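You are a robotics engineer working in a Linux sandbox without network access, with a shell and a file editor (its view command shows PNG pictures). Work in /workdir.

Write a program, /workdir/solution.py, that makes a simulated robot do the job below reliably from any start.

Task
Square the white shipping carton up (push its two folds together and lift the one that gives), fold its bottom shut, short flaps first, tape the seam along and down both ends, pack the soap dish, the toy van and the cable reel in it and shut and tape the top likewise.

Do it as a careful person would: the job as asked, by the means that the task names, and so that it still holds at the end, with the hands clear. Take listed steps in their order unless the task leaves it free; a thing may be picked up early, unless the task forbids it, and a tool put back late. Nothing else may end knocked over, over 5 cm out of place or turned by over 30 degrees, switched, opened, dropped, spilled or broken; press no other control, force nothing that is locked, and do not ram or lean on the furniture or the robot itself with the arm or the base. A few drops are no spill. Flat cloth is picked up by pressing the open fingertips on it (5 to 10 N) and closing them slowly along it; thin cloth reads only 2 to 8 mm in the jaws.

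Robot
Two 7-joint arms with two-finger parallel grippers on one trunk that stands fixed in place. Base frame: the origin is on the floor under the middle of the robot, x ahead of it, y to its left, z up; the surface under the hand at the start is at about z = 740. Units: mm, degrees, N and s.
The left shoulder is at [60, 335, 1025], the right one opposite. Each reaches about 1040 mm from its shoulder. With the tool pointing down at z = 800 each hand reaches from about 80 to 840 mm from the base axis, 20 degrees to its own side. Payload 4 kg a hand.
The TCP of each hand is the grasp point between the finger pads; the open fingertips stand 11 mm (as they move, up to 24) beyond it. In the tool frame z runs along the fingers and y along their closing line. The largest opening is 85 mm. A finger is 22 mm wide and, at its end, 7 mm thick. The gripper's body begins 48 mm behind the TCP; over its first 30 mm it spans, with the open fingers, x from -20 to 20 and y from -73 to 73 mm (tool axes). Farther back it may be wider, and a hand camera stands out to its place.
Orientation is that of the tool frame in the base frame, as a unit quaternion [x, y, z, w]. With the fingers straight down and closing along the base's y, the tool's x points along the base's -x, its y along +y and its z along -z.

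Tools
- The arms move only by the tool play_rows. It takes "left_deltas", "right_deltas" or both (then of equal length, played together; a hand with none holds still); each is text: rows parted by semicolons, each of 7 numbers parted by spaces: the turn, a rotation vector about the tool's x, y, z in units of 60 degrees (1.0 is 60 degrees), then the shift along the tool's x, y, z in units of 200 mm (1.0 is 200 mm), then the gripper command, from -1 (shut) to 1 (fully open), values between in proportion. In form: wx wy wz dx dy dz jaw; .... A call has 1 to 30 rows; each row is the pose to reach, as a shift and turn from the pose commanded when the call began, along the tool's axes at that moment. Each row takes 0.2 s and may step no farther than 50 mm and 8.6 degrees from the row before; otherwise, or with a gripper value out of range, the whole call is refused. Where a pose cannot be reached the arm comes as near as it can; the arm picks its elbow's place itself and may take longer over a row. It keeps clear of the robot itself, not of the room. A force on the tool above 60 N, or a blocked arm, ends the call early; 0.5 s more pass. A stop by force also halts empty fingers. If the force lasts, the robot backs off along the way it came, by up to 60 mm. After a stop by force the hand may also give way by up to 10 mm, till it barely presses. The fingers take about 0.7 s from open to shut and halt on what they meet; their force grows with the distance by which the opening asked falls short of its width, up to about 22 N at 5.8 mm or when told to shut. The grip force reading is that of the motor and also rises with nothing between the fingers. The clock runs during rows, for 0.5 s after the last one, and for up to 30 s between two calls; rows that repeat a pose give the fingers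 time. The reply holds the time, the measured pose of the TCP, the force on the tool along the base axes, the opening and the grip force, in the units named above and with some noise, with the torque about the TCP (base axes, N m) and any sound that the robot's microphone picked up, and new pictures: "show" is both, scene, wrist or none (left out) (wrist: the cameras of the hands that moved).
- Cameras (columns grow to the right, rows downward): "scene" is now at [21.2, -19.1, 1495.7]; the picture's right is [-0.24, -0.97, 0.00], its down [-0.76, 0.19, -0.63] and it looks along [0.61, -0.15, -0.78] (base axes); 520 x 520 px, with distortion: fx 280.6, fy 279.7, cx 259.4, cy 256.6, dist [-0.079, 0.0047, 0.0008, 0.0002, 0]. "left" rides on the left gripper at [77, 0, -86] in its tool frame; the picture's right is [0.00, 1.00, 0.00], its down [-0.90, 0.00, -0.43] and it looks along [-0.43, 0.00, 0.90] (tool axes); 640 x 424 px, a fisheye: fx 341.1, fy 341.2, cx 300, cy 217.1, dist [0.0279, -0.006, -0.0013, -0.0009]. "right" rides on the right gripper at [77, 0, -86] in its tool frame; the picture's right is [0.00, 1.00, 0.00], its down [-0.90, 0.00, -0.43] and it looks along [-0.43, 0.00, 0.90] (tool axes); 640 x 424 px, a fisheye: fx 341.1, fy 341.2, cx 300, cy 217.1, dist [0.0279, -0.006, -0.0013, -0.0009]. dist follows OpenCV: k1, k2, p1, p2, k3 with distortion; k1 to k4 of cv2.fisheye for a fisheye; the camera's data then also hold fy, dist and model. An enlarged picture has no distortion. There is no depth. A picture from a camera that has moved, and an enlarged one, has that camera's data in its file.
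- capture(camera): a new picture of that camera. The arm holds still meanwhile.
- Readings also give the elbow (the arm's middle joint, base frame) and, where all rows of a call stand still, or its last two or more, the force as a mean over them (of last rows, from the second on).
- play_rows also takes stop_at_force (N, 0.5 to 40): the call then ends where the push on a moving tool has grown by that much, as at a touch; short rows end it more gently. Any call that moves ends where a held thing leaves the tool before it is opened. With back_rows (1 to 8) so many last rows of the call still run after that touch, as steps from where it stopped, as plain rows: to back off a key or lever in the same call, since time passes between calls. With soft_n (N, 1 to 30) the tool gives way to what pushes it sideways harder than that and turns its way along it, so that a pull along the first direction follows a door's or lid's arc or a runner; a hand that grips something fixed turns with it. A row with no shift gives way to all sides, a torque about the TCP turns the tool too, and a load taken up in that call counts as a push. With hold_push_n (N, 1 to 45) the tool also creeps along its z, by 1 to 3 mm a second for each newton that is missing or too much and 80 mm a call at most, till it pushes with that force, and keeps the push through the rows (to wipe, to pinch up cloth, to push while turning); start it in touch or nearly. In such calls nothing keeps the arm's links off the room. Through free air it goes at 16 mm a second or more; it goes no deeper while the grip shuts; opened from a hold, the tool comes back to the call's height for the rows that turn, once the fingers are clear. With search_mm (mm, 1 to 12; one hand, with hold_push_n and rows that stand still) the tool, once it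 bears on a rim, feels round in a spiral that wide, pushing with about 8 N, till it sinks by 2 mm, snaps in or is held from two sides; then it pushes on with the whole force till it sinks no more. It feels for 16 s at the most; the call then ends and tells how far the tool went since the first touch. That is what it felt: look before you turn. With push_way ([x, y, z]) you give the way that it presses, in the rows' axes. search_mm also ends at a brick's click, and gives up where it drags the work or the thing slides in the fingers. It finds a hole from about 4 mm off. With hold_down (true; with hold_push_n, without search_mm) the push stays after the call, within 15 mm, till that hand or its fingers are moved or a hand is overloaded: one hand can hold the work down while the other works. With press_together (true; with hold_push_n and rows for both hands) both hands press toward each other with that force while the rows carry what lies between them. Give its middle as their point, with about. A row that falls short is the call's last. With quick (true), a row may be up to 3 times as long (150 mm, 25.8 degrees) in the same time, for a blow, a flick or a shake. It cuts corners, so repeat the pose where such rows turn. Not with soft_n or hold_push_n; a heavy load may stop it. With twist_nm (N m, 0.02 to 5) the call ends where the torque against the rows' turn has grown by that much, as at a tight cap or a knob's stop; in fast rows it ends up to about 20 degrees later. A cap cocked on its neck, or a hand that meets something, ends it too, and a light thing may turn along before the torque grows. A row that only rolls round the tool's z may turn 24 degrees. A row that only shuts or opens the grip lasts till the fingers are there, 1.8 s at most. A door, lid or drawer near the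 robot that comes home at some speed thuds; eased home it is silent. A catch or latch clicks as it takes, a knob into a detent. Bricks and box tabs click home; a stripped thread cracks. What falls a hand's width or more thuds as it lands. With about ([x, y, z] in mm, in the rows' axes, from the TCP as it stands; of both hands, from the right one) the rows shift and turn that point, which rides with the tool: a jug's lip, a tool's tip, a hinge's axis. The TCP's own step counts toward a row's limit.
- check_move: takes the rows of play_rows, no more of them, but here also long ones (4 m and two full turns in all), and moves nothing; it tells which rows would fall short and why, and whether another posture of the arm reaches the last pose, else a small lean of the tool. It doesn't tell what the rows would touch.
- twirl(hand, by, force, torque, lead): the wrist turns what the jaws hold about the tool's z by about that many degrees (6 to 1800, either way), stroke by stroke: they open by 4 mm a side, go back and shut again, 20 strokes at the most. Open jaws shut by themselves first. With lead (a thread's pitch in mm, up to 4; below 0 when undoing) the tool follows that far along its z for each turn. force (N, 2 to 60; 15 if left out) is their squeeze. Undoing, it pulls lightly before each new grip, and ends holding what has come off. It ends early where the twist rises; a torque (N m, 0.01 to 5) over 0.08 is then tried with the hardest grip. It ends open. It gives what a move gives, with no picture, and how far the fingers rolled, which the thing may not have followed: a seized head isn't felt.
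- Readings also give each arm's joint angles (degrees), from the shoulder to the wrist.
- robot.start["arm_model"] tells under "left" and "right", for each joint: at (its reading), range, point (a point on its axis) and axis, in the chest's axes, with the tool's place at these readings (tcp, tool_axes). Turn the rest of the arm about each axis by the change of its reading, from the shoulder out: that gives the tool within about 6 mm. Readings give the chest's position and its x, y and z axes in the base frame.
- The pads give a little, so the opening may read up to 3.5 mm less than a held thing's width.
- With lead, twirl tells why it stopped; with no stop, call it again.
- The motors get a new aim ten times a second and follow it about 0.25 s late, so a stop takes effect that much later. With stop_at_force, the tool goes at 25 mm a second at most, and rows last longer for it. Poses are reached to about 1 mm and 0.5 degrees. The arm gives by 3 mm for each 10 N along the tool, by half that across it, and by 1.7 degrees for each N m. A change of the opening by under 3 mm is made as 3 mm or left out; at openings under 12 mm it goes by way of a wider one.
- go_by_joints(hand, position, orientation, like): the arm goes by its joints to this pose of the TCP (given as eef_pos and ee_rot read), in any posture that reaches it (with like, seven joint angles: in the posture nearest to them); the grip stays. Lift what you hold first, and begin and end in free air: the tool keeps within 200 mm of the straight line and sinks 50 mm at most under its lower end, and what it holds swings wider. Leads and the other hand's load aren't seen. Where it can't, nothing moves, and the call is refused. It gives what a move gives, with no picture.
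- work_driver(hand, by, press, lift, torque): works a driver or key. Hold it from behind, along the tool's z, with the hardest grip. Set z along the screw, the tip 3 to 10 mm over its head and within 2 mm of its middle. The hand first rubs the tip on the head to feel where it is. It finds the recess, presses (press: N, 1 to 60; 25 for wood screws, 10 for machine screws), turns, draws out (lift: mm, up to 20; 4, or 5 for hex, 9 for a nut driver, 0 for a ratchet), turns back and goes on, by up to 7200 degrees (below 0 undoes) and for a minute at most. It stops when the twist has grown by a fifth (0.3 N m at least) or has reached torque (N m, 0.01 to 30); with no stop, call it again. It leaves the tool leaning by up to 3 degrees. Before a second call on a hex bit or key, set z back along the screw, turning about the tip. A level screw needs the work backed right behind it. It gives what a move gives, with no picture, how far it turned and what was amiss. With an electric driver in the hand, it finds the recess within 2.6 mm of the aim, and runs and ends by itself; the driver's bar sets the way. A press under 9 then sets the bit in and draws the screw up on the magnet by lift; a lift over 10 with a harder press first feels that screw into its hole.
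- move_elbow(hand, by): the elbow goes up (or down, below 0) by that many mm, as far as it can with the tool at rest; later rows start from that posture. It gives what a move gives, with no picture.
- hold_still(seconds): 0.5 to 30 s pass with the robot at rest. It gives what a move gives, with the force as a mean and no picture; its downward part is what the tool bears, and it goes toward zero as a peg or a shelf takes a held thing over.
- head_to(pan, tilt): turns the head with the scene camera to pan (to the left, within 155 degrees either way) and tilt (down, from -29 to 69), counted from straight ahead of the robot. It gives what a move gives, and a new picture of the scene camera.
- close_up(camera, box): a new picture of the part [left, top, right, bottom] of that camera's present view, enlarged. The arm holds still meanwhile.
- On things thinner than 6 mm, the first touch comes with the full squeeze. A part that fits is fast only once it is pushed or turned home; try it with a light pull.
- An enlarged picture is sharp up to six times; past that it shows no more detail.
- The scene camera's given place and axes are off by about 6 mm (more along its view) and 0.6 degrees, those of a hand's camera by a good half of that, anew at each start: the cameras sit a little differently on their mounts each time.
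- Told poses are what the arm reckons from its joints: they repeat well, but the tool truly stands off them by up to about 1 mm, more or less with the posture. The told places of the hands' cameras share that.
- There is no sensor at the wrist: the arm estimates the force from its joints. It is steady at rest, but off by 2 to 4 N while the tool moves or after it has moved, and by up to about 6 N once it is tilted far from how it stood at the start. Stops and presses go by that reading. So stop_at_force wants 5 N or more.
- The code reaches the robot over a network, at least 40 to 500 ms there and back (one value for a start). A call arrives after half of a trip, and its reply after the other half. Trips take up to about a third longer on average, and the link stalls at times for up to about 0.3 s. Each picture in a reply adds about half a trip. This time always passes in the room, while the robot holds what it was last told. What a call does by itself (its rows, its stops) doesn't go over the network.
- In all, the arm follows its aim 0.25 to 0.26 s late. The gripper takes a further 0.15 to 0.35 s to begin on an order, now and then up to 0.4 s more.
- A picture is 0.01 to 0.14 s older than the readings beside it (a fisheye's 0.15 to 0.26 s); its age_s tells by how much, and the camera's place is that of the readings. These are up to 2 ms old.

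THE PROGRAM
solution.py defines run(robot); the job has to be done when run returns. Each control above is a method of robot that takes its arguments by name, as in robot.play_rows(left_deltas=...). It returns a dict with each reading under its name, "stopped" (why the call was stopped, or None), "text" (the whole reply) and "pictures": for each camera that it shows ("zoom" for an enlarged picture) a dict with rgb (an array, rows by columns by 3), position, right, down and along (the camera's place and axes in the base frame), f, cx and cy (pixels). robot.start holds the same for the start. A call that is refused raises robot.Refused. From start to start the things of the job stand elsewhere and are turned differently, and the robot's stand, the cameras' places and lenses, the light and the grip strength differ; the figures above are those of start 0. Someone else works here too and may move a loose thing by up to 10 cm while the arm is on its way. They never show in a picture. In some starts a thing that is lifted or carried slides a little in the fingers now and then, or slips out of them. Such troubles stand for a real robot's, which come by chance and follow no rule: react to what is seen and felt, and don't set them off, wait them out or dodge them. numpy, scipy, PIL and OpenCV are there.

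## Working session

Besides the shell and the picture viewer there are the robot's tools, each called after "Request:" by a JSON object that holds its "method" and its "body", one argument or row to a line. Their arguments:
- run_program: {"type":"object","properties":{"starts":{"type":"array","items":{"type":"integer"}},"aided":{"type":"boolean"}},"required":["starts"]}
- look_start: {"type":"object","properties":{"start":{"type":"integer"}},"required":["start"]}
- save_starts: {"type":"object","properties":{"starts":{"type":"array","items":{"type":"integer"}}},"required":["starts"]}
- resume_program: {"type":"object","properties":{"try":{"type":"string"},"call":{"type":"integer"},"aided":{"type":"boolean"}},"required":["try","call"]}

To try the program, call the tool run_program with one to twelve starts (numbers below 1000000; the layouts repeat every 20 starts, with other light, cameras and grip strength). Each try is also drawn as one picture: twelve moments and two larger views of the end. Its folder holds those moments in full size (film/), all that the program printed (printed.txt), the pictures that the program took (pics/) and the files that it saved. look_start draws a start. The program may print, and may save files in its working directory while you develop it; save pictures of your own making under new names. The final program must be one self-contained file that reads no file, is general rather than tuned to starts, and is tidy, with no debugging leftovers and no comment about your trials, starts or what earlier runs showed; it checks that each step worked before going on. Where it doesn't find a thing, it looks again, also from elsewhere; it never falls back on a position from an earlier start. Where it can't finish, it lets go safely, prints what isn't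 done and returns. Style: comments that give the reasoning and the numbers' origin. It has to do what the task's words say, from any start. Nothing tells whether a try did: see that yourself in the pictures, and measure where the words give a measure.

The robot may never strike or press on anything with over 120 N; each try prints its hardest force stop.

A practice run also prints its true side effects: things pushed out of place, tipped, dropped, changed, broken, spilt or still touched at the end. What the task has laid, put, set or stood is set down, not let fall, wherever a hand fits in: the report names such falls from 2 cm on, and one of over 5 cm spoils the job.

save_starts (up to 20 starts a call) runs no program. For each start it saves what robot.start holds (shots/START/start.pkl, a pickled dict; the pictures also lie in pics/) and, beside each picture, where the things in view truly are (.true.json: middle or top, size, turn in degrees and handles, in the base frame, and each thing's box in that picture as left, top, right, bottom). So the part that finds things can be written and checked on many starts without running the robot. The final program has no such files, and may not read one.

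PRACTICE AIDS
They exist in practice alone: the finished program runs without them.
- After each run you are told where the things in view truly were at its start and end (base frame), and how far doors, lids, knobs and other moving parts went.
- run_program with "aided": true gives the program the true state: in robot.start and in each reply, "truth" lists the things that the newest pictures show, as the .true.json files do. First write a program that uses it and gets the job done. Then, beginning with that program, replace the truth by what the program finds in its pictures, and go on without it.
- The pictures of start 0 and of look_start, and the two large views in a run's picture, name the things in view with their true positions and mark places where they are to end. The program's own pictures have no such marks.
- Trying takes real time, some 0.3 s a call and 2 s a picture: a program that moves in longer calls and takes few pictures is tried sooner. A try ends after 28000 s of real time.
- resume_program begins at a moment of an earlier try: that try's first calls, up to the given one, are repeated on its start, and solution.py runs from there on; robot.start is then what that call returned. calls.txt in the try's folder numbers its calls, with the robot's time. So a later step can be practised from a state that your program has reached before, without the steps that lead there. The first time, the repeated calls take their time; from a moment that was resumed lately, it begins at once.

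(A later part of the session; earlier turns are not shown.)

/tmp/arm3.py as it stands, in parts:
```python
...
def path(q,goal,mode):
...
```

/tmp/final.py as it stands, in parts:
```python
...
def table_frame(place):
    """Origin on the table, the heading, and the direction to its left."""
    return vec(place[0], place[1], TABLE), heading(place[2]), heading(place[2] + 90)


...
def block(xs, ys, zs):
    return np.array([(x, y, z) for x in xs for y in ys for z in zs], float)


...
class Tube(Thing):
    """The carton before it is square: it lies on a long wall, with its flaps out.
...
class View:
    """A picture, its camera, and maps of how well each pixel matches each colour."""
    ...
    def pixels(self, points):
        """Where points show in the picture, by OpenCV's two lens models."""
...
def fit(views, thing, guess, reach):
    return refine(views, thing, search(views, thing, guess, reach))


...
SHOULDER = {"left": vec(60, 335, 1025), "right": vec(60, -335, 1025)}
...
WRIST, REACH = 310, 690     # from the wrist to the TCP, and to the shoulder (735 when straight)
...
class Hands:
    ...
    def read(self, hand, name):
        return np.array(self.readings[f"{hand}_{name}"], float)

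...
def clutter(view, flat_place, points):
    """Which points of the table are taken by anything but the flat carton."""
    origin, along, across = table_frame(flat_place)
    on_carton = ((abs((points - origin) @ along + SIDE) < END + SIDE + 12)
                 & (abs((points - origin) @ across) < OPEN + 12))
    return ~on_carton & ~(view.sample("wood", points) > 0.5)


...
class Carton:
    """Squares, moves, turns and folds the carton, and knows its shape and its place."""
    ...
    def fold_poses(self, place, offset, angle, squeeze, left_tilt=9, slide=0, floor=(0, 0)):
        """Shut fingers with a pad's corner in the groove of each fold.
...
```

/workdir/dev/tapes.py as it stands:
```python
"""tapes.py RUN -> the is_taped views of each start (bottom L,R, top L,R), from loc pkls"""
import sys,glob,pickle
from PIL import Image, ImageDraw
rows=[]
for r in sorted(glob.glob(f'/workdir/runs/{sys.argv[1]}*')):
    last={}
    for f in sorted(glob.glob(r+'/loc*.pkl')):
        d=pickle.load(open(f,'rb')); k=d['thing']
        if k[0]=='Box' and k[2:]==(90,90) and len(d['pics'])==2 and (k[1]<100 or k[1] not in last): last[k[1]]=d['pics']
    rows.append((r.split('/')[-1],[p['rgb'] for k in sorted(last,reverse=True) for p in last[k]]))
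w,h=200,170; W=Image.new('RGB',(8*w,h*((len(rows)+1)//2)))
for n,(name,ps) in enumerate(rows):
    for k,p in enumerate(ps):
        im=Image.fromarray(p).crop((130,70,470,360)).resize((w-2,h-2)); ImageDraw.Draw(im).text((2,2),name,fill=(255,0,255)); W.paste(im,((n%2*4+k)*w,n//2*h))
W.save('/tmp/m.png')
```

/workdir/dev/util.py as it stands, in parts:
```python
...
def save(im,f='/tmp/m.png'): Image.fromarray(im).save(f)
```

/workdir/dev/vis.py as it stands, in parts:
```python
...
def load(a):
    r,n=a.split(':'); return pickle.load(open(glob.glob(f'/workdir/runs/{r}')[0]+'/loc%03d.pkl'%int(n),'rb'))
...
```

```bash
cd /workdir && python3 dev/tapes.py 050; ls runs/050_start62 runs/050_start62/* | head -60; cat dev/build.sh; cat dev/hooks.py 2>/dev/null | head -80; ls dev
```

```text
runs/050_start62/calls.txt
runs/050_start62/film.png
runs/050_start62/loc001.pkl
runs/050_start62/loc002.pkl
runs/050_start62/loc003.pkl
runs/050_start62/loc004.pkl
runs/050_start62/loc005.pkl
runs/050_start62/loc006.pkl
runs/050_start62/loc007.pkl
runs/050_start62/loc008.pkl
runs/050_start62/loc009.pkl
runs/050_start62/loc010.pkl
runs/050_start62/loc011.pkl
runs/050_start62/loc012.pkl
runs/050_start62/loc013.pkl
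runs/050_start62/loc014.pkl
runs/050_start62/loc015.pkl
runs/050_start62/loc016.pkl
runs/050_start62/loc017.pkl
runs/050_start62/loc018.pkl
runs/050_start62/loc019.pkl
runs/050_start62/loc020.pkl
runs/050_start62/loc021.pkl
runs/050_start62/log.txt
runs/050_start62/printed.txt
runs/050_start62/solution.py
runs/050_start62/state01.pkl

runs/050_start62:
calls.txt
film
film.png
loc001.pkl
loc002.pkl
loc003.pkl
loc004.pkl
loc005.pkl
loc006.pkl
loc007.pkl
loc008.pkl
loc009.pkl
loc010.pkl
loc011.pkl
loc012.pkl
loc013.pkl
loc014.pkl
loc015.pkl
loc016.pkl
loc017.pkl
loc018.pkl
loc019.pkl
loc020.pkl
loc021.pkl
log.txt
pics
printed.txt
solution.py
state01.pkl

runs/050_start62/film:
#!/bin/bash
# build.sh [final] | build.sh [extra python lines...]
cd /workdir; cat src/?_*.py > /tmp/final.py
if [ "$1" = final ]; then cp /tmp/final.py solution.py; else cat /tmp/final.py dev/hooks.py > solution.py; for l in "$@"; do if [ -f "$l" ]; then cat "$l"; else echo "$l"; fi >> solution.py; done; fi
python3 -m py_compile solution.py && wc -l /tmp/final.py


# ================= DEV HOOKS =================
import pickle, base64, time, traceback, sys
np.set_printoptions(precision=1, suppress=True, linewidth=200)
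LOG = open('log.txt', 'a')
TRUTH = {}
def log(*a):
    print(*a, file=LOG); LOG.flush()
def say(*a):
    print(*a); log(*a)
def f0(v): return '[' + ' '.join('%.0f' % x for x in v) + ']'
def f1(v): return '[' + ' '.join('%.1f' % x for x in v) + ']'
_call = Hands.call
NCALL = [0]; HH = []
def call(self, control, **a):
    if not HH: HH.append(self)
    r = _call(self, control, **a); NCALL[0] += 1
    t = r.get('truth')
    if t:
        for th in (t['things'] if isinstance(t, dict) else t): TRUTH[th['name'].replace('white shipping carton ', '')] = th
    extra = [l for l in r['text'].split('\n') if not l.startswith(('time', 'left_', 'right_', 'chest', 'head')) and 'joints allow' not in l and 'stops so far' not in l and 'picture' not in l]
    if extra and control != 'capture': log('   TEXT', NCALL[0], ' / '.join(extra)[:260])
    if control == 'go_by_joints': h = a['hand']; log(NCALL[0], 't%.0f' % r['time'], 'JOINTS', h, f0(self.read(h, 'eef_pos')), f0(self.read(h, 'joint angles')))
    return r
Hands.call = call
_go = Hands.go
def go(self, *s, **o):
    who = sys._getframe(1).f_code.co_name
    try: return _go(self, *s, **o)
    finally:
        used = [h for h in HANDS if any(h in x for x in s if isinstance(x, dict))]
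        log(NCALL[0], 't%.0f' % self.readings['time'], who, *('| %s p%s e%s F%s M%s w%.0f q%s' % (h[0].upper(), f0(self.read(h, 'eef_pos')), f1(self.held_back(h)), f1(self.read(h, 'force')), f1(self.read(h, 'moment')), self.read(h, 'grip_width'), f0(self.read(h, 'joint angles'))) for h in used))
Hands.go = go
def true_place(thing):
    if isinstance(thing, HeldGun):
        t = TRUTH.get('blue tape gun'); log('  GUN', t and {k: t[k] for k in ('centre', 'yaw', 'tilt', 'handles') if k in t}, 'model centre', f1(thing.points(vec(0, 0, 0), 38)), f1(thing.points(vec(0, 0, 0), 0))); return None
    if isinstance(thing, FallenGun):
        t = TRUTH.get('blue tape gun'); log('  GUN', t and {k: t[k] for k in ('centre', 'yaw', 'tilt', 'handles') if k in t}); return None
    if thing.name == 'carton':
        i = TRUTH.get('inside')
        if not i: return None
        yaw = i['yaw'] + 180; top = vec(*i['top'])
        if isinstance(thing, (Tube, Lying)):
            return vec(*(top + 45 * heading(yaw - 90))[:2], wrap(yaw), TRUTH.get('left wall', {}).get('now', 0))
        yaw = wrap(yaw - 70, 180) + 70; th = TRUTH.get('left wall', {}).get('now', 90)
        return vec(*(top - 72 * cos_sin(th)[0] * heading(yaw))[:2], yaw)
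    t = TRUTH.get('blue tape gun' if thing is GUN else thing.name)
    return vec(*t['centre'][:2], t['yaw']) if t else None
def shape_key(s): return ('Tube',) if isinstance(s, Tube) else ('Lying', s.shape[0][:, 1].max()) if isinstance(s, Lying) else ('Box', s.centre, s.short, s.long) if isinstance(s, Box) else (s.name,)
_fit = fit; NLOC = [0]
def fit(views, thing, guess, reach):
    place, share = _fit(views, thing, guess, reach); t = true_place(thing); NLOC[0] += 1
    log('  LOC', NLOC[0], *shape_key(thing), len(views), 'guess', f0(guess), 'seen', f1(place), '%.2f' % share, *(('err', f1(place[:len(t)] - t[:len(place)])) if t is not None else ()))
    pickle.dump(dict(pics=[{**v.camera, 'position': v.eye} for v in views], thing=shape_key(thing), guess=guess, reach=reach, true=t, truth=dict(TRUTH)), open('loc%03d.pkl' % NLOC[0], 'wb'))
    return place, share
_init = Trouble.__init__
def tinit(self, *a):
    _init(self, *a); log('!! TROUBLE', NCALL[0], *(f'{f.name}:{f.lineno}' for f in traceback.extract_stack()[-5:-1] if f.name != 'call'), str(a[0])[:250])
Trouble.__init__ = tinit
def state(job):
    c = job.carton
    return dict(cal=job.hands.camera_error, aim={h: tuple(p) for h, p in job.hands.aim.items()}, laden=job.hands.laden, place=c.place, shape=shape_key(c.shape), home=job.gun.home, berths=job.berths, berth=next((k for k, b in job.berths.items() if b is c.berth), None), off=job.fold_offset, goods={t.name: p for t, p in job.packer.places.items()})
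def restore(job, d):
    job.hands.aim = {h: Pose(*p) for h, p in d['aim'].items()}; job.hands.laden = d['laden']; job.carton.place = d['place']
    job.carton.shape = globals()[d['shape'][0]](*d['shape'][1:]); job.gun.home = d['home']; job.berths = d['berths']; job.carton.berth = job.berths.get(d.get('berth')); job.fold_offset = d['off']
    job.packer.places = {t: d['goods'][t.name] for t in PACKING if t.name in d['goods']}
def summary(job):
    if not TRUTH: return ''
    TRUTH.clear(); job.hands.call('capture', camera='scene'); o = ''
    for k, t in sorted(TRUTH.items()):
        if 'now' in t and abs(t['now']) > 3 and k not in ('right wall', 'back wall'): o += '%s=%.0f ' % (''.join(w[0] for w in k.split()), t['now'])
    t = true_place(job.carton.shape)
    if t is not None and job.carton.place is not None: o += 'err' + f0(job.carton.place[:3] - t[:3])
    return o
ARM = {'left': {'at': [3.31, 17.16, -31.73, 79.21, 8.97, 86.14, 145.47], 'range': [[-175.0, 175.0], [-126.0, 126.0], [-175.0, 175.0], [2.0, 145.0], [-175.0, 175.0], [-117.0, 117.0], [-175.0, 175.0]], 'point': [[60.0, 330.0, -128.4], [60.3, 335.4, 0.0], [122.6, 338.1, 201.0], [181.1, 329.3, 403.0], [348.9, 206.3, 389.9], [436.0, 146.3, 382.8], [435.8, 146.3, 215.3]], 'axis': [[0.0, 0.0, -1.0], [0.0577, 0.9983, 0.0], [0.2945, -0.017, 0.9555], [0.5508, 0.8201, -0.1551], [0.8223, -0.565, -0.0676], [0.5664, 0.8242, 0.0004], [-0.0001, 0.0006, -1.0]], 'slides': [False, False, False, False, False, False, False], 'tcp': [435.8, 146.4, 73.3], 'tool_axes': [[-1.0, -0.0005, 0.0001], [-0.0005, 1.0, 0.0006], [-0.0001, 0.0006, -1.0]]}, 'right': {'at': [-42.15, 23.64, -87.69, 83.18, 23.79, 95.23, 137.07], 'range': [[-175.0, 175.0], [-126.0, 126.0], [-175.0, 175.0], [2.0, 145.0], [-175.0, 175.0], [-117.0, 117.0], [-175.0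, 175.0]], 'point': [[60.0, -330.0, -128.4], [56.4, -334.0, 0.0], [114.6, -395.3, 192.7], [173.0, -447.8, 388.0], [320.7, -302.2, 409.9], [397.7, -230.1, 419.7], [397.9, -230.0, 252.3]], 'axis': [[0.0, 0.0, 1.0], [0.6711, 0.7414, 0.0], [-0.2972, 0.2691, -0.9161], [-0.6516, 0.6442, 0.4006], [-0.7283, -0.679, -0.0928], [-0.6818, 0.7315, -0.0011], [-0.002, -0.0004, 1.0]], 'slides': [False, False, False, False, False, False, False], 'tcp': [398.2, -229.9, 110.2], 'tool_axes': [[-1.0, -0.001, -0.002], [-0.001, 1.0, 0.0004], [0.002, 0.0004, -1.0]]}}
def run(robot):
    if RESUME:
        robot.start.setdefault('arm_model', ARM); d = pickle.loads(base64.b64decode(RESUME))[1]; Hands.calibrate = lambda s, h: d.get('cal', {}).get(h, vec(0, 0, 0))
    job = Job(robot); log('CAL', job.hands.camera_error); steps = job.steps(); first = 0
build.sh
dropped.py
dropped2.py
e1.py
e10.py
e11.py
e12.py
e13.py
e14.py
e15.py
e2.py
e3.py
e4.py
e5.py
e6.py
e7.py
e8.py
e9.py
fg.py
hooks.py
lay.py
lib0.py
lib1.py
mk.sh
mock.py
mont.py
raw.py
res.py
sub.py
tapes.py
util.py
vis.py
```

View /tmp/m.png

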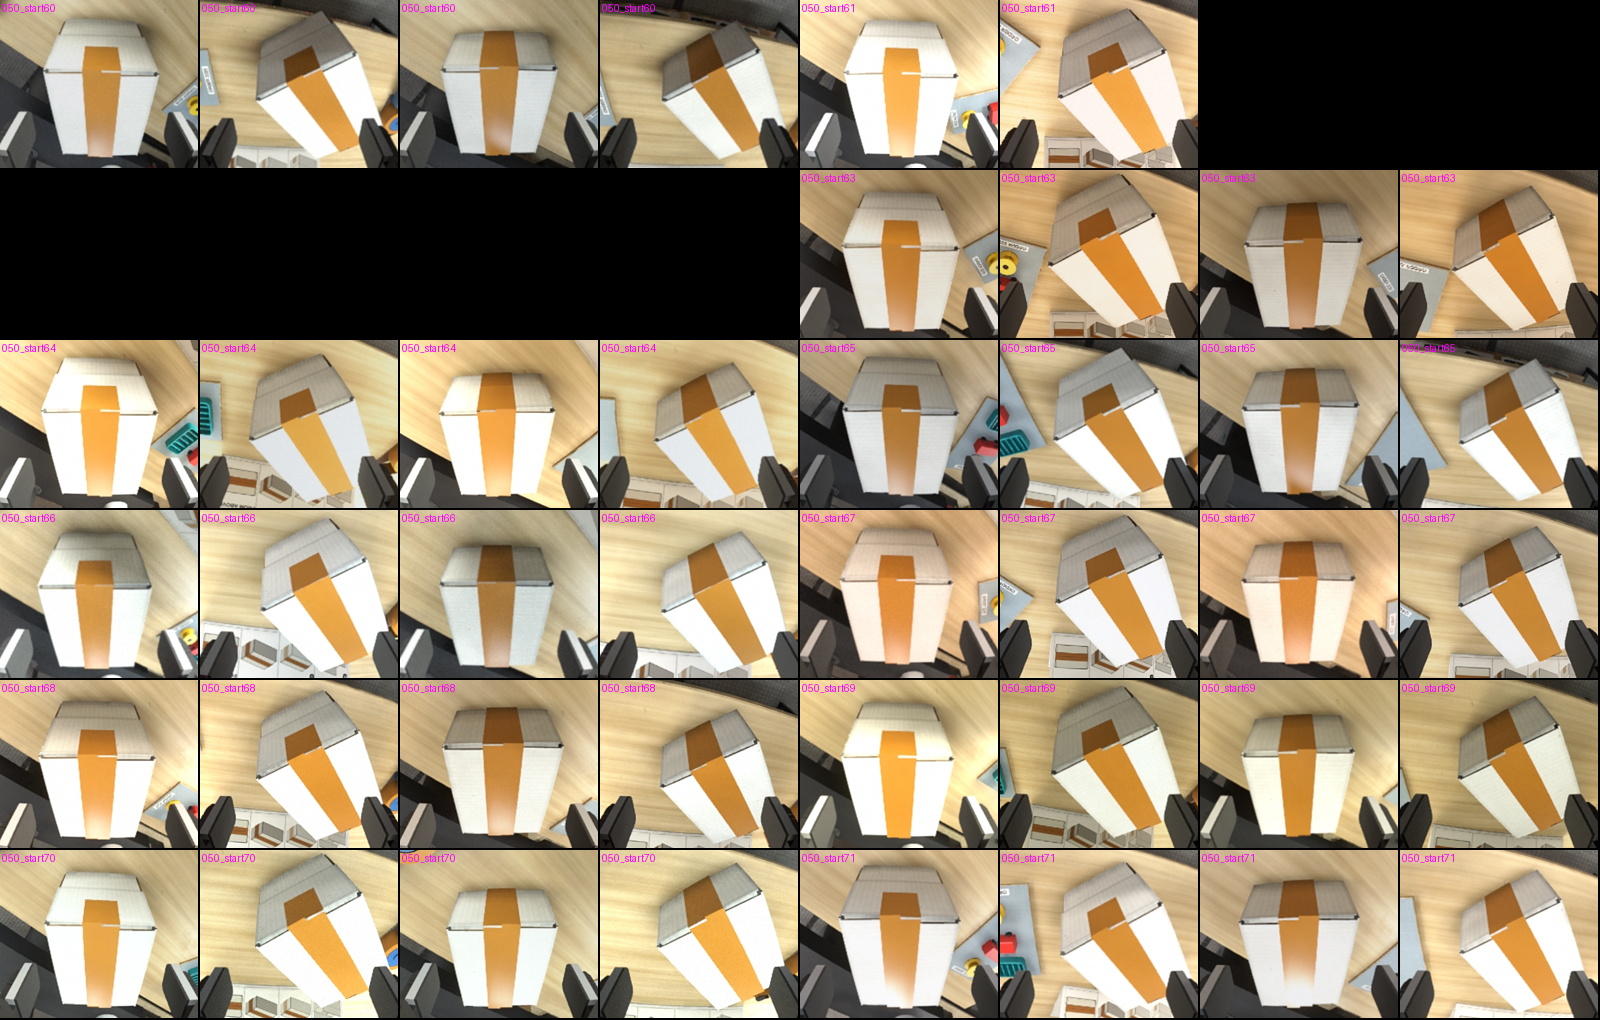

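```bash
cd /workdir && sed -n 80,120p dev/hooks.py; head -30 runs/050_start62/log.txt | cut -c1-330; ls runs/050_start62/pics | head; cat dev/vis.py; cat dev/res.py; ls shots
```

```text
    job = Job(robot); log('CAL', job.hands.camera_error); steps = job.steps(); first = 0
    if RESUME:
        first, d = pickle.loads(base64.b64decode(RESUME)); restore(job, d)
    if CUSTOM: steps = CUSTOM(job, steps)
    for number, (name, berth, step) in enumerate(steps):
        if number < first: continue
        if number >= STOP: break
        log('==', number, name)
        try: bad = not job.attempt(berth, step)
        except Exception: bad = 'python'; say(traceback.format_exc()[-600:])
        if bad:
            say('FAIL', number, name); log(summary(job))
            with suppress(Trouble): job.clear_up()
            return
        s = summary(job); log('-- done', number, 'call', NCALL[0], 't%.0f' % job.hands.readings['time'], s)
        pickle.dump((number + 1, state(job), job.hands.readings['time']), open('state%02d.pkl' % (number + 1), 'wb'))
    say('END t%.0f' % job.hands.readings['time'])
RESUME = None; STOP = 99; CUSTOM = None
CAL {'left': array([-0.3, -1.9,  0.2]), 'right': array([-1.5,  1. ,  3. ]), 'scene': array([0., 0., 0.])}
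== 0 find the things
1 t6 travel | L p[389 391 1150] e[0.3 0.4 -0.5] F[-0.2 -1.2 -1.1] M[0.3 -0.0 -0.2] w85 q[-35 6 -28 82 4 95 0] | R p[389 -391 1151] e[0.2 -0.3 0.1] F[-1.6 1.0 0.3] M[-0.2 -0.3 -0.0] w85 q[-19 5 -10 82 2 95 3]
  LOC 1 Tube 1 guess [420 150 90 2] seen [346.2 192.3 100.4 3.7] 0.94
  LOC 2 tape gun 1 guess [460 420 0] seen [410.3 543.8 8.0] 0.91
  LOC 3 soap dish 1 guess [500 -250 0] seen [594.2 -191.9 75.9] 0.96
  LOC 4 toy van 1 guess [500 -250 0] seen [515.2 -170.9 76.2] 0.79
  LOC 5 cable reel 1 guess [500 -250 0] seen [443.3 -153.2 2.3] 1.00
-- done 0 call 6 t11 
== 1 square the carton
7 t14 travel | L p[390 391 1150] e[0.4 0.3 -0.5] F[-0.2 -1.4 -0.8] M[0.3 -0.0 -0.2] w85 q[-35 6 -28 82 4 95 1] | R p[389 -391 1151] e[0.3 0.0 0.0] F[-1.7 0.6 0.4] M[-0.2 -0.3 -0.0] w85 q[-19 5 -10 83 2 95 3]
  LOC 6 Tube 1 guess [346 192 100 4] seen [346.3 192.3 100.4 3.6] 0.95
11 t21 travel | L p[284 310 896] e[-0.1 -1.0 0.3] F[-0.3 0.3 -0.4] M[0.2 -0.1 0.0] w0 q[-42 4 -35 138 -11 39 -86] | R p[356 -83 901] e[-0.3 -0.2 -0.6] F[0.4 0.5 0.2] M[-0.2 -0.2 -0.0] w0 q[5 21 -24 118 -18 38 -94]
  LOC 7 Tube 2 guess [346 192 100 4] seen [352.8 180.7 99.7 3.5] 0.56
15 t29 feel_table | L p[293 300 781] e[1.5 -0.4 0.9] F[-0.8 -0.5 -0.2] M[0.1 -0.0 0.2] w0 q[-43 40 -54 145 74 24 -175] | R p[358 -96 781] e[-0.6 -1.0 -0.2] F[-1.7 0.2 -0.7] M[-0.1 -0.3 -0.1] w0 q[4 38 -24 125 -18 15 -86]
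   TEXT 16 left hand out of reach, approached as far as the arm can: row 1 (row 1: joint 4, 7 at its end (1 is at the shoulder); short by 27.0 mm and 0.0 degrees) / stopped in row 1 (right hand): the force on the tool changed by as much as was asked; the commanded pose n
16 t30 feel_table | L p[293 301 781] e[0.0 0.0 0.0] F[-0.8 -0.8 -0.4] M[0.0 0.0 0.2] w0 q[-43 40 -54 145 74 24 -175] | R p[359 -95 766] e[0.0 0.0 0.0] F[0.2 0.4 -0.6] M[-0.2 -0.1 -0.2] w0 q[5 41 -24 126 -18 12 -86]
17 t31 feel_table | L p[294 301 776] e[1.1 0.6 -0.4] F[-0.5 -1.7 -0.2] M[0.2 0.0 0.1] w0 q[-40 40 -50 145 75 21 -175] | R p[359 -95 766] e[-0.3 0.0 3.9] F[-1.5 -0.3 9.4] M[-0.3 -0.1 -0.3] w0 q[5 41 -24 126 -18 12 -86]
!! TROUBLE 17 <lambda>:1600 square:855 open_up:809 feel_table:793 the fingers did not come down on bare table
18 t33 retreat | L p[293 307 816] e[0.5 0.5 0.1] F[-0.2 -0.6 -0.3] M[-0.0 -0.1 0.0] w0 q[-51 34 -62 143 51 27 -152] | R p[361 -109 800] e[-0.6 0.1 0.3] F[-0.7 -0.6 -1.5] M[0.0 -0.1 -0.4] w0 q[2 35 -24 125 -18 19 -86]
19 t37 travel | R p[388 -392 1150] e[-1.3 -0.8 -0.7] F[-0.7 0.8 -0.1] M[-0.4 -0.2 -0.0] w0 q[-19 4 -9 83 1 95 3]
20 t42 travel | L p[389 393 1150] e[-0.3 1.6 -0.7] F[-0.5 -0.6 0.7] M[0.1 -0.0 0.0] w0 q[-64 38 -108 82 37 110 -42]
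21 t43 unwind | L p[389 392 1150] e[-0.5 1.5 -0.7] F[-0.6 -0.6 0.5] M[0.1 -0.0 0.0] w0 q[-64 38 -108 82 37 110 -42]
22 t44 JOINTS left [388 383 1135] [-61 31 -94 82 30 106 -33]
23 t46 JOINTS left [386 376 1125] [-56 27 -83 82 26 104 -27]
24 t47 JOINTS left [385 374 1119] [-52 22 -72 82 21 102 -22]
25 t48 JOINTS left [385 374 1118] [-48 19 -62 82 18 101 -17]
26 t50 JOINTS left [386 377 1124] [-44 14 -50 82 12 99 -11]
27 t51 JOINTS left [388 383 1135] [-40 10 -40 82 8 97 -5]
28 t52 JOINTS left [389 390 1151] [-38 6 -32 82 4 95 -0]
000_left.json
000_left.png
000_right.json
000_right.png
000_scene.json
000_scene.png
003_scene.json
003_scene.png
005_scene.json
005_scene.png
"""vis.py run:loc ... -> /tmp/m.png : picture, colour map, outline at fit"""
import sys,glob,pickle; sys.path.insert(0,'/workdir/dev')
from PIL import Image, ImageDraw
exec(''.join(open(f).read() for f in sorted(glob.glob('/workdir/src/?_*.py'))))
np.set_printoptions(precision=1,suppress=True,linewidth=200)
def thing_of(k):
    if k[0] in('Tube','Lying','Box'): return globals()[k[0]](*k[1:])
    return {t.name:t for t in (GUN,DISH,VAN,REEL)}[k[0]]
def load(a):
    r,n=a.split(':'); return pickle.load(open(glob.glob(f'/workdir/runs/{r}')[0]+'/loc%03d.pkl'%int(n),'rb'))
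if __name__=='__main__':
    ims=[]
    for a in sys.argv[1:]:
        d=load(a); th=thing_of(d['thing']); vs=[View(p) for p in d['pics']]
        pl,sh=fit(vs,th,d['guess'],d['reach']); print(a,d['thing'],pl,'%.2f'%sh,d['true'])
        for v in vs:
            im=Image.fromarray(v.camera['rgb']); dr=ImageDraw.Draw(im)
            p,_,_=outline(v,th.solids(pl),5); 
            for x,y in zip(*v.pixels(p)): dr.ellipse((x-.7,y-.7,x+.7,y+.7),fill=(255,0,255))
            ims+=[im,Image.fromarray((np.asarray(v.maps[th.colour],float)*255).astype('uint8')).convert('RGB')]
    w=max(i.width for i in ims); h=max(i.height for i in ims); cols=2 if len(ims)<=6 else 4
    W=Image.new('RGB',(w*cols,h*((len(ims)+cols-1)//cols)))
    for k,i in enumerate(ims): W.paste(i,((k%cols)*w,(k//cols)*h))
    if W.width>1700: W=W.resize((1700,W.height*1700//W.width),Image.LANCZOS)
    W.save('/tmp/m.png')
import sys,pickle,base64,glob
run=glob.glob(f'/workdir/runs/{sys.argv[1]}')[0]; n=int(sys.argv[2])
d=pickle.load(open(f'{run}/state{n:02d}.pkl','rb'))
print('RESUME=%r'%base64.b64encode(pickle.dumps(d[:2])).decode()); print(d[2],file=sys.stderr)
0
1
10
11
12
13
14
15
16
17
18
19
2
20
21
22
23
24
25
26
27
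28
29
3
30
31
32
33
34
35
36
37
38
39
4
5
6
7
8
9
```

```bash
cd /workdir && cat src/b_things.py; cat dev/mock.py
```

```text
# ---------------------------------------------------------------- the things

def block(xs, ys, zs):
    return np.array([(x, y, z) for x in xs for y in ys for z in zs], float)


def drum(x, y, radius, zs):
    return np.array([vec(x, y, z) + radius * heading(a) for a in range(0, 360, 30) for z in zs])


class Thing:
    """A coloured shape: convex solids in a frame that stands on the table."""

    spacing = 14        # between the outline's probes
    enough = 0.45       # share of the outline that has to lie on an edge

    def __init__(self, name, colour, shape, turns=range(-24, 25, 6)):
        self.name, self.colour, self.shape = name, colour, shape
        self.turns = turns

    def variants(self, guess):
        """The places at a guessed spot that a search begins with."""
        return [vec(*guess[:2], guess[2] + turn, *guess[3:]) for turn in self.turns]

    def solids(self, place):
        origin, along, across = table_frame(place)
        return [origin + solid @ [along, across, Z] for solid in self.shape]

    def layers(self, place):
        """The outlines to look for, each as a colour and its solids."""
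        return [(self.colour, self.solids(place))]


class Fingers(Thing):
    """A hand's open fingers: the pads and their backs. Their place is a shift in tool axes,
    counted from where their dark outline shows to a camera that sits as told."""

    spacing = 4

    def __init__(self, hand):
        parts = (((-9, 12), (42.5, 49.5), (-27, 9.2)), ((-5.5, 8.5), (49.5, 55), (-27, 0.7)))
        super().__init__("fingers", "dark",
                         [block(*part) * (1, side, 1) for part in parts for side in (-1, 1)])
        self.hand = hand

    def solids(self, place):
        return [self.hand.position + (solid + place) @ self.hand.axes.T for solid in self.shape]


# The carton measures 200 x 140 x 100, in 4 mm card, with 70 mm flaps. From its centre:
END, SIDE = 102.0, 72.0                 # the middle of an end wall and of a long wall
CARD = 1.5                              # from there to the card's face
SHORT_HINGE, LONG_HINGE = 47.5, 51.5    # the creases of the short and of the long flaps
FLAP = 70.0
SHUT, OPEN = LONG_HINGE + 2, LONG_HINGE + FLAP      # a shut end, the rim of an open one
# From close by, much of its outline shows against the white leaflet, so less of it must do.


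class Tube(Thing):
    """The carton before it is square: it lies on a long wall, with its flaps out.

    Its place is that of this wall, headed along it toward the left fold. The place's
    fourth number is the angle in that fold: 2 when flat, 90 when square.
    """

    spacing, enough = 25, 0.3
    centre = SIDE + CARD

    def __init__(self):
        super().__init__("carton", "white", None)

    def variants(self, guess):
        return [vec(*guess[:2], guess[2] + turn, angle)
                for turn in self.turns for angle in (2, 25, 45, 65, 80, 90)]

    def solids(self, place):
        c, s = cos_sin(place[3])
        rise = vec(-2 * SIDE * c, 0, 2 * SIDE * s)
        wall = block((-100, END), (-OPEN, OPEN), (1, 4))
        self.shape = [np.vstack([wall, wall + rise])]
        return super().solids(place)


class Lying(Thing):
    """The square carton on a long wall. Its bottom end, open or shut, faces the robot."""

    spacing, enough = 25, 0.3
    centre = SIDE + CARD    # above the table

    def __init__(self, bottom):
        super().__init__("carton", "white", [
            block((-END - CARD, END + CARD), (-OPEN, bottom), (0, 2 * self.centre))])


class Box(Thing):
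    """The standing carton: the height of its centre, and how far the short and the
    long flaps of its upper end are folded in (0 is upright, 90 shut)."""

    spacing, enough = 20, 0.3

    def __init__(self, centre, short, long):
        self.centre, self.short, self.long = centre, short, long
        shape = [block((-END - CARD, END + CARD), (-SIDE - CARD, SIDE + CARD),
                       (0, centre + LONG_HINGE))]
        for out, span, half, hinge, angle in ((X, Y * SIDE, END, SHORT_HINGE, short),
                                              (Y, X * END, SIDE, LONG_HINGE, long)):
            c, s = cos_sin(angle)
            shape += [np.array([side * out * (half - r * s) + Z * (centre + hinge + r * c) + corner
                                for r in (0, FLAP) for corner in (-span, span)])
                      for side in (-1, 1) if angle < 90]
        super().__init__("carton", "white", shape)


# The gun lies on its side. Its frame is at the middle of its bounding box, 29 mm up,
# with x from the handle to the roller. Its handle and the roll's hub are blue.
GUN_HALF = 29
GUN = Thing("tape gun", "blue", [block((-153, -26), (-27, -7), (17, 41)),
                                 drum(38, 9.5, 37, (52, 54))], range(0, 360, 8))
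GUN.enough = 0.65       # lying the wrong way up, it still has half of that outline
ROLL, ROLL_RADIUS = vec(38, 9.5, 0), 53


class FallenGun(Thing):
    """The gun as it may lie after a fall: its handle, its roll of tape and the hub.

    Its place is that of the roll's middle, and goes on with how far the nose points up and
    how far the gun is turned about its length. At 0 the hub is up, at 180 the side plate.
    At 90 either way it stands on the roll's rim, and only then can it rock.
    """

    enough = 0.4        # from straight above, the roll's side is as pale as the table

    def __init__(self):
        super().__init__(GUN.name, None, None)

    def variants(self, guess):
        if len(guess) > 3:      # the head, looking aslant, has told the attitude
            return super().variants(guess)
        return [vec(*guess[:2], turn, *attitude) for turn in range(0, 360, 4)
                for attitude in ((0, 0), (0, 180), (0, 90), (20, -90), (35, -90))]

    @staticmethod
    def turned(place):
        return 90 * round(place[4] / 90)

    def points(self, points, place):
        origin, along, across = table_frame(place)
        turned = self.turned(place)
        height, pitch = (ROLL_RADIUS, place[3]) if turned % 180 else (GUN_HALF, 3.5 * turned / 180)
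        axes = np.column_stack([along, across, Z]) @ turn_by(-pitch * Y) @ turn_by(turned * X)
        return origin + Z * height + (points - ROLL) @ axes.T

    def layers(self, place):
        handle, hub = (solid - GUN_HALF * Z for solid in GUN.shape)
        roll = drum(*ROLL[:2], ROLL_RADIUS, (-24, 24))
        if self.turned(place) == 180:   # the plate hides the handle's root and half of the roll
            handle[:, 0] = np.minimum(handle[:, 0], -34)
            hub, roll = (np.maximum(solid * (1, 1, -1), (-99, 17, -99)) for solid in (hub, roll))
        parts = [("blue", handle), ("orange", roll), ("blue", hub)]
        return [(colour, [self.points(solid, place)])
                for colour, solid in parts[:2 if self.turned(place) % 180 else 3]]


# The goods lie on a board, and are headed along their length.
BOARD = 9
DISH = Thing("soap dish", "teal", [block((-44, 44), (-26, 26), (BOARD + 2, BOARD + 22))],
             range(0, 180, 15))
VAN = Thing("toy van", "red", [np.vstack([block((-38, 38), (-16, 16), (BOARD + 6, BOARD + 22)),
                                          block((-30, 30), (-16, 16), (BOARD + 36,))])],
            range(0, 180, 15))
REEL = Thing("cable reel", "yellow", [drum(0, 0, 24.5, (BOARD, BOARD + 30))], (0,))


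"""kinematic mock: python errors, joint limits, clearances. usage: mock.py start..."""
import os,sys,re,pickle,collections; sys.path.insert(0,'/workdir/dev')
import lib0; from lay import truth
import numpy as np, glob
src=''.join(open(f).read() for f in sorted(glob.glob('/workdir/src/?_*.py')))
exec(src.replace('raise Trouble(f"{control}','raise  Trouble(f"{control}').replace('raise Trouble(','str('))
np.set_printoptions(precision=0,suppress=True,linewidth=200)
def seg(a,b,r,n=8): return [(*(a+(b-a)*t),r) for t in np.linspace(0,1,n)]
def hand(p,R,w):
    S=[(83,0,-101,15),(-36,0,-102,19),(55,28,-153,20),(55,-28,-153,20),(0,50,-78,18),(0,-50,-78,18),(0,w/2+16,-30,15),(0,-w/2-16,-30,15)]
    return [(*(p+R@vec(*s[:3])),s[3]) for s in S]+seg(p-R[:,2]*105,p-R[:,2]*310,39)
def fingers(p,R,w): return [(*(p+R@vec(0,s*(w/2+5),z)),9) for s in(-1,1) for z in (fingertip(w)-9,-5)]
def gunpts(o,Rg):
    S=[(x,-17,0,14) for x in range(-145,0,20)]+[(38+28*cos_sin(a)[0],9.5+28*cos_sin(a)[1],0,27) for a in range(0,360,45)]+[(100,-25,0,24),(135,-45,0,18)]
    return [(*(o+Rg@vec(*s[:3])),s[3]) for s in S]
def dist(A,B):
    A=np.array(A);B=np.array(B); return (np.linalg.norm(A[:,None,:3]-B[None,:,:3],axis=2)-A[:,None,3]-B[None,:,3]).min()
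def quad(A,o,e1,e2):
    A=np.array(A); d=A[:,:3]-o; a=np.clip(d@e1/(e1@e1),0,1); b=np.clip(d@e2/(e2@e2),0,1)
    return (np.linalg.norm(d-a[:,None]*e1-b[:,None]*e2,axis=1)-A[:,3]).min()
class Mock:
    class Refused(Exception): pass
    def __init__(s,n):
        s.start=pickle.load(open(f'/workdir/shots/{n}/start.pkl','rb')); s.T={**truth((n+20)%40),**truth(n)}
        s.arm={h:lib0.Arm(s.start,h) for h in HANDS}; s.q={h:s.arm[h].q0.copy() for h in HANDS}
        s.cmd={h:(np.array(s.start[h+'_eef_pos']),Rotation.from_quat(s.start[h+'_ee_rot']).as_matrix(),85) for h in HANDS}
        s.t=0; s.calls=0; s.worst={}; s.step=''; s.job=None; s.pts={h:s.arm[h].fk(s.q[h])[2] for h in HANDS}
    def reply(s,text=''):
        s.calls+=1; r=dict(stopped=None,text=text,time=s.t,pictures=s.start['pictures'])
        for h in HANDS:
            p,R,w=s.cmd[h]; r.update({h+'_eef_pos':p,h+'_ee_rot':Rotation.from_matrix(R).as_quat(),h+'_grip_width':w or 22,h+'_force':[0,0,0],h+'_moment':[0,0,0],h+'_elbow':s.pts[h][3],h+'_joint angles':s.q[h]})
        return r
    def note(s,k,v,lim):
        if v<lim:
            f=sys._getframe(1); 
            while f.f_code.co_name not in('go',): f=f.f_back
            key=(s.step,k); 
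            if v<s.worst.get(key,(999,))[0]: s.worst[key]=(round(v),f.f_back.f_code.co_name,f.f_back.f_back.f_code.co_name,f.f_back.f_back.f_back.f_code.co_name,*(str(s.cmd[h][0])+str(s.q[h]) for h in HANDS if h in k or 'right' not in k and h=='left'))
    def check(s):
        H={h:hand(*s.cmd[h]) for h in HANDS}; F={h:fingers(*s.cmd[h]) for h in HANDS}
        A={h:seg(s.pts[h][1],s.pts[h][3],48,10)+seg(s.pts[h][3],s.pts[h][5],44,8) for h in HANDS}; G=[]
        if 'left' in s.job.hands.laden and s.cmd['left'][0][2]>900:
            p,R,_=s.cmd['left']; Rg=R@hand_on_gun(38)[1].T; G=gunpts(p-Rg@SEATED_AT,Rg)
        s.note('armarm',dist(H['left']+A['left']+G,H['right']+A['right']),25)
        if G: s.note('gun-fingers',dist(G,F['right']),15); s.note('gun-ownarm',dist(G,A['left']),15)
        l=s.T.get('carton leaflet'); al=H['left']+H['right']+F['left']+F['right']+G+A['left']+A['right']
        if l:
            d=heading(l['yaw']); n=np.cross(Z,d); n*=-np.sign(n[0]); c=vec(*l['centre'][:2],740)
            s.note('leaflet',min(quad(al,c-d*210+n*96*k,d*420,-n*96*k+Z*265) for k in(1,-1)),25)
        if 'left' not in s.job.hands.laden and 'tape' not in s.step:
            g=s.T.get('blue tape gun')
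            if g: s.note('gun',dist(H['left']+F['left'],gunpts(vec(*g['centre']),turn_by(Z*g['yaw']))),12)
        s.note('table',min(a[2]-a[3] for a in H['left']+H['right'])-740,20)
        c=s.job.carton
        if isinstance(c.shape,Box) and 'turn' not in s.step and 'move' not in s.step:
            o,u,n=c.frame(); body=H['left']+H['right']; m=999
            for out,span,half,hinge,ang in((u,n*SIDE,END,SHORT_HINGE,c.shape.short),(n,u*END,SIDE,LONG_HINGE,c.shape.long)):
                for k in(1,-1):
                    m=min(m,quad(body,o+k*out*half-span+Z*hinge,2*span,-Z*100)); cc,ss=cos_sin(ang)
                    if not('flaps' in s.step and (('short' in s.step)==(out is u))): m=min(m,quad(body,o+k*out*half-span+Z*hinge,2*span,70*(Z*cc-k*out*ss)))
            s.note('carton',m-2,6)
    def play_rows(s,**a):
        rows={h:[[float(v) for v in r.split()] for r in a[h+'_deltas'].split(';')] for h in HANDS if h+'_deltas' in a}
        base=dict(s.cmd); n=len(next(iter(rows.values()))); assert n<=30
        for i in range(n):
            for h in rows:
                r=np.array(rows[h][i]); p0,R0,_=base[h]; p=p0+R0@r[3:6]*200; R=R0@turn_by(r[:3]*60); pp,RR,_=s.cmd[h]
                assert np.linalg.norm(p-pp)<=50 and np.linalg.norm(turn_of(RR.T@R))<=8.6,(np.linalg.norm(p-pp),np.linalg.norm(turn_of(RR.T@R)))
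                s.cmd[h]=(p,R,(r[6]+1)*42.5); q=s.q[h].copy(); q[2]+=np.clip(0.15*((-35 if h=='left' else -35)-q[2]),-4,4)*0
                s.q[h],e=s.arm[h].ik(p,R,q,it=25); s.pts[h]=s.arm[h].fk(s.q[h])[2]
                s.note('ik-'+h,-e,-3); s.note('wrist-'+h,np.linalg.norm(p-R[:,2]*310-SHOULDER[h]),258); s.note('j7-'+h,175-abs(s.q[h][6]),8)
            s.t+=.2; s.check()
        s.t+=.7; r=s.reply('heard: rip'+(' snap' if sys._getframe(3).f_code.co_name=='cut' else ''))
        if 'stop_at_force' in a and sys._getframe(3).f_code.co_name=='lower': r['stopped']='as much as was asked'
        return r
    def go_by_joints(s,hand,position,orientation,like):
        R=Rotation.from_quat(orientation).as_matrix(); s.cmd[hand]=(np.array(position),R,s.cmd[hand][2]); s.q[hand],e=s.arm[hand].ik(np.array(position),R,np.array(like,float),it=100); s.pts[hand]=s.arm[hand].fk(s.q[hand])[2]; return s.reply()
    def hold_still(s,seconds): s.t+=seconds+.2; return s.reply()
    def capture(s,camera): s.t+=.3; return s.reply()
    def head_to(s,**a): s.t+=1; return s.reply()
def one(n):
    global locate,fit
    fit=lambda views,shape,place,reach:(locate(views,shape,place,reach),1) if sys._getframe(1).f_code.co_name=='approach' else (place,0 if shape is job.carton.shape else 1)
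    m=Mock(n); job=m.job=Job(m); Carton.feel_table=lambda s,p:(0,0)
    def locate(views,thing,guess,reach):
        if isinstance(thing,HeldGun): m.k=getattr(m,'k',0)+1; return vec(0,0,0 if m.k%2 else 38,0)
        if thing.name!='carton':
            t=m.T.get('blue tape gun' if thing is GUN else thing.name); return vec(*t['centre'][:2],t['yaw']) if t else vec(450,400,0)
        if isinstance(thing,Tube) and guess[3]==2 and reach>200: i=m.T['inside']; y=wrap(i['yaw']+180); return vec(*(vec(*i['top'])+45*heading(y-90))[:2],y,2)
        return np.array(guess)
    o=[]
    for name,berth,step in job.steps():
        m.step='move '+name
        if berth: job.carton.bring_to(job.berths[berth])
        m.step=name+(' turn' if 'stand' in name or 'lay it' in name else ''); step()
    o.append(f'{n}: t={m.t:.0f} calls={m.calls} {job.berths} off={job.fold_offset}')
    return o[0],m.worst
if __name__=='__main__':
    from multiprocessing import Pool
    ns=[int(a) for a in sys.argv[1:]] or list(range(20)); agg=collections.defaultdict(list)
    for n,(o,w) in zip(ns,Pool(2).map(one,ns)):
        for k,v in w.items(): agg[k].append((v[0],n,*v[1:]))
    for k,v in agg.items(): 
        if re.search(os.environ.get('K','.'),k[1]): print(k,len(v),*sorted(v)[:int(os.environ.get('N',1))],sep='\n     ' if 'N' in os.environ else ' ')
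```

```bash
cd /workdir && cat > dev/e16.py <<'EOF'
import sys; sys.path.insert(0,'/workdir/dev')
import glob,pickle
src=open('/workdir/dev/vis.py').read().split("if __name__")[0]; exec(src)
ims=[]
for run in sorted(glob.glob('/workdir/runs/050_*')+glob.glob('/workdir/runs/049_*')+glob.glob('/workdir/runs/048_*')):
    d=pickle.load(open(run+'/loc001.pkl','rb')); d2=pickle.load(open(run+'/loc002.pkl','rb'))
    v=View(d['pics'][0]); view=View(d2['pics'][0])
    flat,sh=fit([v],Tube(),d['guess'],d['reach'])
    origin, along, across = table_frame(flat)
    beside = origin + block(range(-295, -254, 5), range(-25, 26, 5), (0,)) @ [along, across, Z]
    offs=(-40,-20,0,20,40)
    cl=[int(clutter(view, flat, beside[None] + across * o).sum()) for o in offs]
    c=Carton.__new__(Carton)
    wr=[]
    for o in offs:
        p=c.fold_poses(flat,o,2,-14)['left']; wr.append(round(np.linalg.norm(p.position-WRIST*p.axes[:,2]-SHOULDER['left'])))
    print(run[-11:],flat,cl,wr)
    if run.endswith('62') or run.endswith('050_start60'):
        im=Image.fromarray(view.camera['rgb']).resize((1040,1040),Image.LANCZOS); dr=ImageDraw.Draw(im)
        for o,col in ((-40,'red'),(40,'blue')):
            for x,y in zip(*view.pixels(beside+across*o)): dr.ellipse((2*x,2*y,2*x+1,2*y+1),fill=col)
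        ims.append(im.crop((200,200,900,800)))
W=Image.new('RGB',(1400,600)); [W.paste(i,(700*k,0)) for k,i in enumerate(ims)]; W.save('/tmp/m.png')
EOF
python3 dev/e16.py
```

```text
048_start21 [387.3 146.4  89.3   2.7] [63, 49, 22, 1, 0] [373, 353, 333, 313, 294]
048_start22 [354.8 184.   99.6   5.5] [49, 36, 15, 0, 0] [310, 290, 270, 251, 231]
048_start23 [420.4 288.3  91.6   3.4] [0, 0, 0, 0, 0] [419, 400, 382, 363, 344]
048_start24 [335.3 184.2  90.6   5.7] [0, 0, 0, 0, 0] [318, 298, 279, 259, 240]
048_start25 [461.9 202.7  81.4   9.2] [0, 0, 0, 0, 0] [472, 452, 433, 414, 395]
048_start27 [412.1 226.9  83.5   3.3] [0, 0, 0, 0, 0] [419, 400, 381, 362, 343]
048_start29 [384.8 171.5 102.4   1. ] [0, 0, 0, 0, 0] [330, 310, 291, 271, 252]
048_start30 [413.3  33.7  92.4   1.4] [40, 22, 1, 0, 0] [408, 389, 370, 352, 334]
048_start31 [422.  236.9  76.4   6.9] [0, 0, 0, 0, 0] [450, 431, 413, 395, 377]
048_start32 [373.8 262.3  83.1   6.6] [0, 0, 0, 0, 0] [390, 372, 354, 336, 318]
048_start34 [365.5 284.4  95.5   4.1] [0, 0, 0, 0, 0] [356, 337, 318, 299, 281]
048_start35 [437.2 132.4  91.6   2.4] [0, 0, 0, 0, 0] [415, 396, 376, 356, 336]
049_start40 [475.8 140.6  91.8   1.5] [18, 11, 5, 1, 0] [453, 433, 413, 393, 374]
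049_start41 [383.7 163.9  89.1   5.8] [52, 36, 13, 0, 0] [369, 350, 330, 310, 290]
049_start46 [337.7  23.8  88.4  -5. ] [51, 19, 0, 0, 0] [353, 335, 316, 298, 281]
049_start47 [408.8 217.2  83.5   2.3] [0, 0, 0, 0, 0] [415, 395, 376, 357, 338]
049_start48 [445.9 101.5  91.1   1.6] [0, 0, 0, 0, 0] [429, 409, 390, 370, 350]
049_start50 [422.9  37.7  91.7   2.8] [38, 19, 0, 0, 0] [418, 399, 380, 362, 343]
049_start52 [357.8 269.4  83.1   2.8] [0, 0, 0, 0, 0] [377, 359, 341, 323, 306]
049_start53 [437.7 112.   90.6   2.7] [0, 0, 0, 0, 0] [421, 401, 381, 362, 342]
049_start56 [375.4 180.8  93.7  -6.2] [0, 10, 33, 56, 48] [348, 328, 308, 289, 269]
049_start57 [353.9 249.8  90.    5. ] [26, 10, 0, 0, 0] [349, 330, 311, 293, 274]
049_start58 [407.8 128.   78.2   3.1] [0, 0, 0, 0, 0] [428, 408, 388, 368, 349]
049_start59 [375.6 104.3  95.9  -4. ] [0, 0, 0, 0, 0] [344, 325, 306, 287, 268]
050_start60 [474.7 139.   91.2   4.2] [9, 3, 0, 0, 0] [454, 434, 414, 394, 374]
050_start61 [396.  155.9  88.5   6.1] [54, 38, 13, 0, 0] [384, 364, 344, 324, 304]
050_start62 [346.2 192.3 100.4   3.7] [55, 45, 23, 1, 0] [300, 280, 260, 241, 221]
050_start63 [437.1 277.5  90.5   5.6] [0, 0, 0, 0, 0] [435, 416, 397, 378, 359]
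050_start64 [335.7 179.5  91.8  -5.2] [0, 0, 0, 0, 0] [314, 295, 275, 255, 236]
050_start65 [454.4 204.1  82.6   1.8] [6, 0, 0, 0, 0] [461, 441, 422, 403, 384]
050_start66 [353.6  20.3  86.7   5.2] [32, 0, 0, 0, 0] [374, 356, 337, 319, 300]
050_start67 [430.5 225.7  82.5   6.4] [0, 0, 0, 0, 0] [440, 421, 402, 383, 364]
050_start68 [446.8 102.4  90.5   1.8] [0, 0, 0, 0, 0] [431, 412, 392, 372, 353]
050_start69 [393.  180.7 101.8   1.5] [0, 0, 0, 0, 0] [340, 321, 301, 281, 262]
050_start70 [408.2  24.1  91.8   4.1] [31, 13, 0, 0, 0] [408, 389, 371, 353, 335]
050_start71 [414.3 232.3  76.9   4.4] [0, 0, 0, 0, 0] [440, 422, 403, 385, 367]
```

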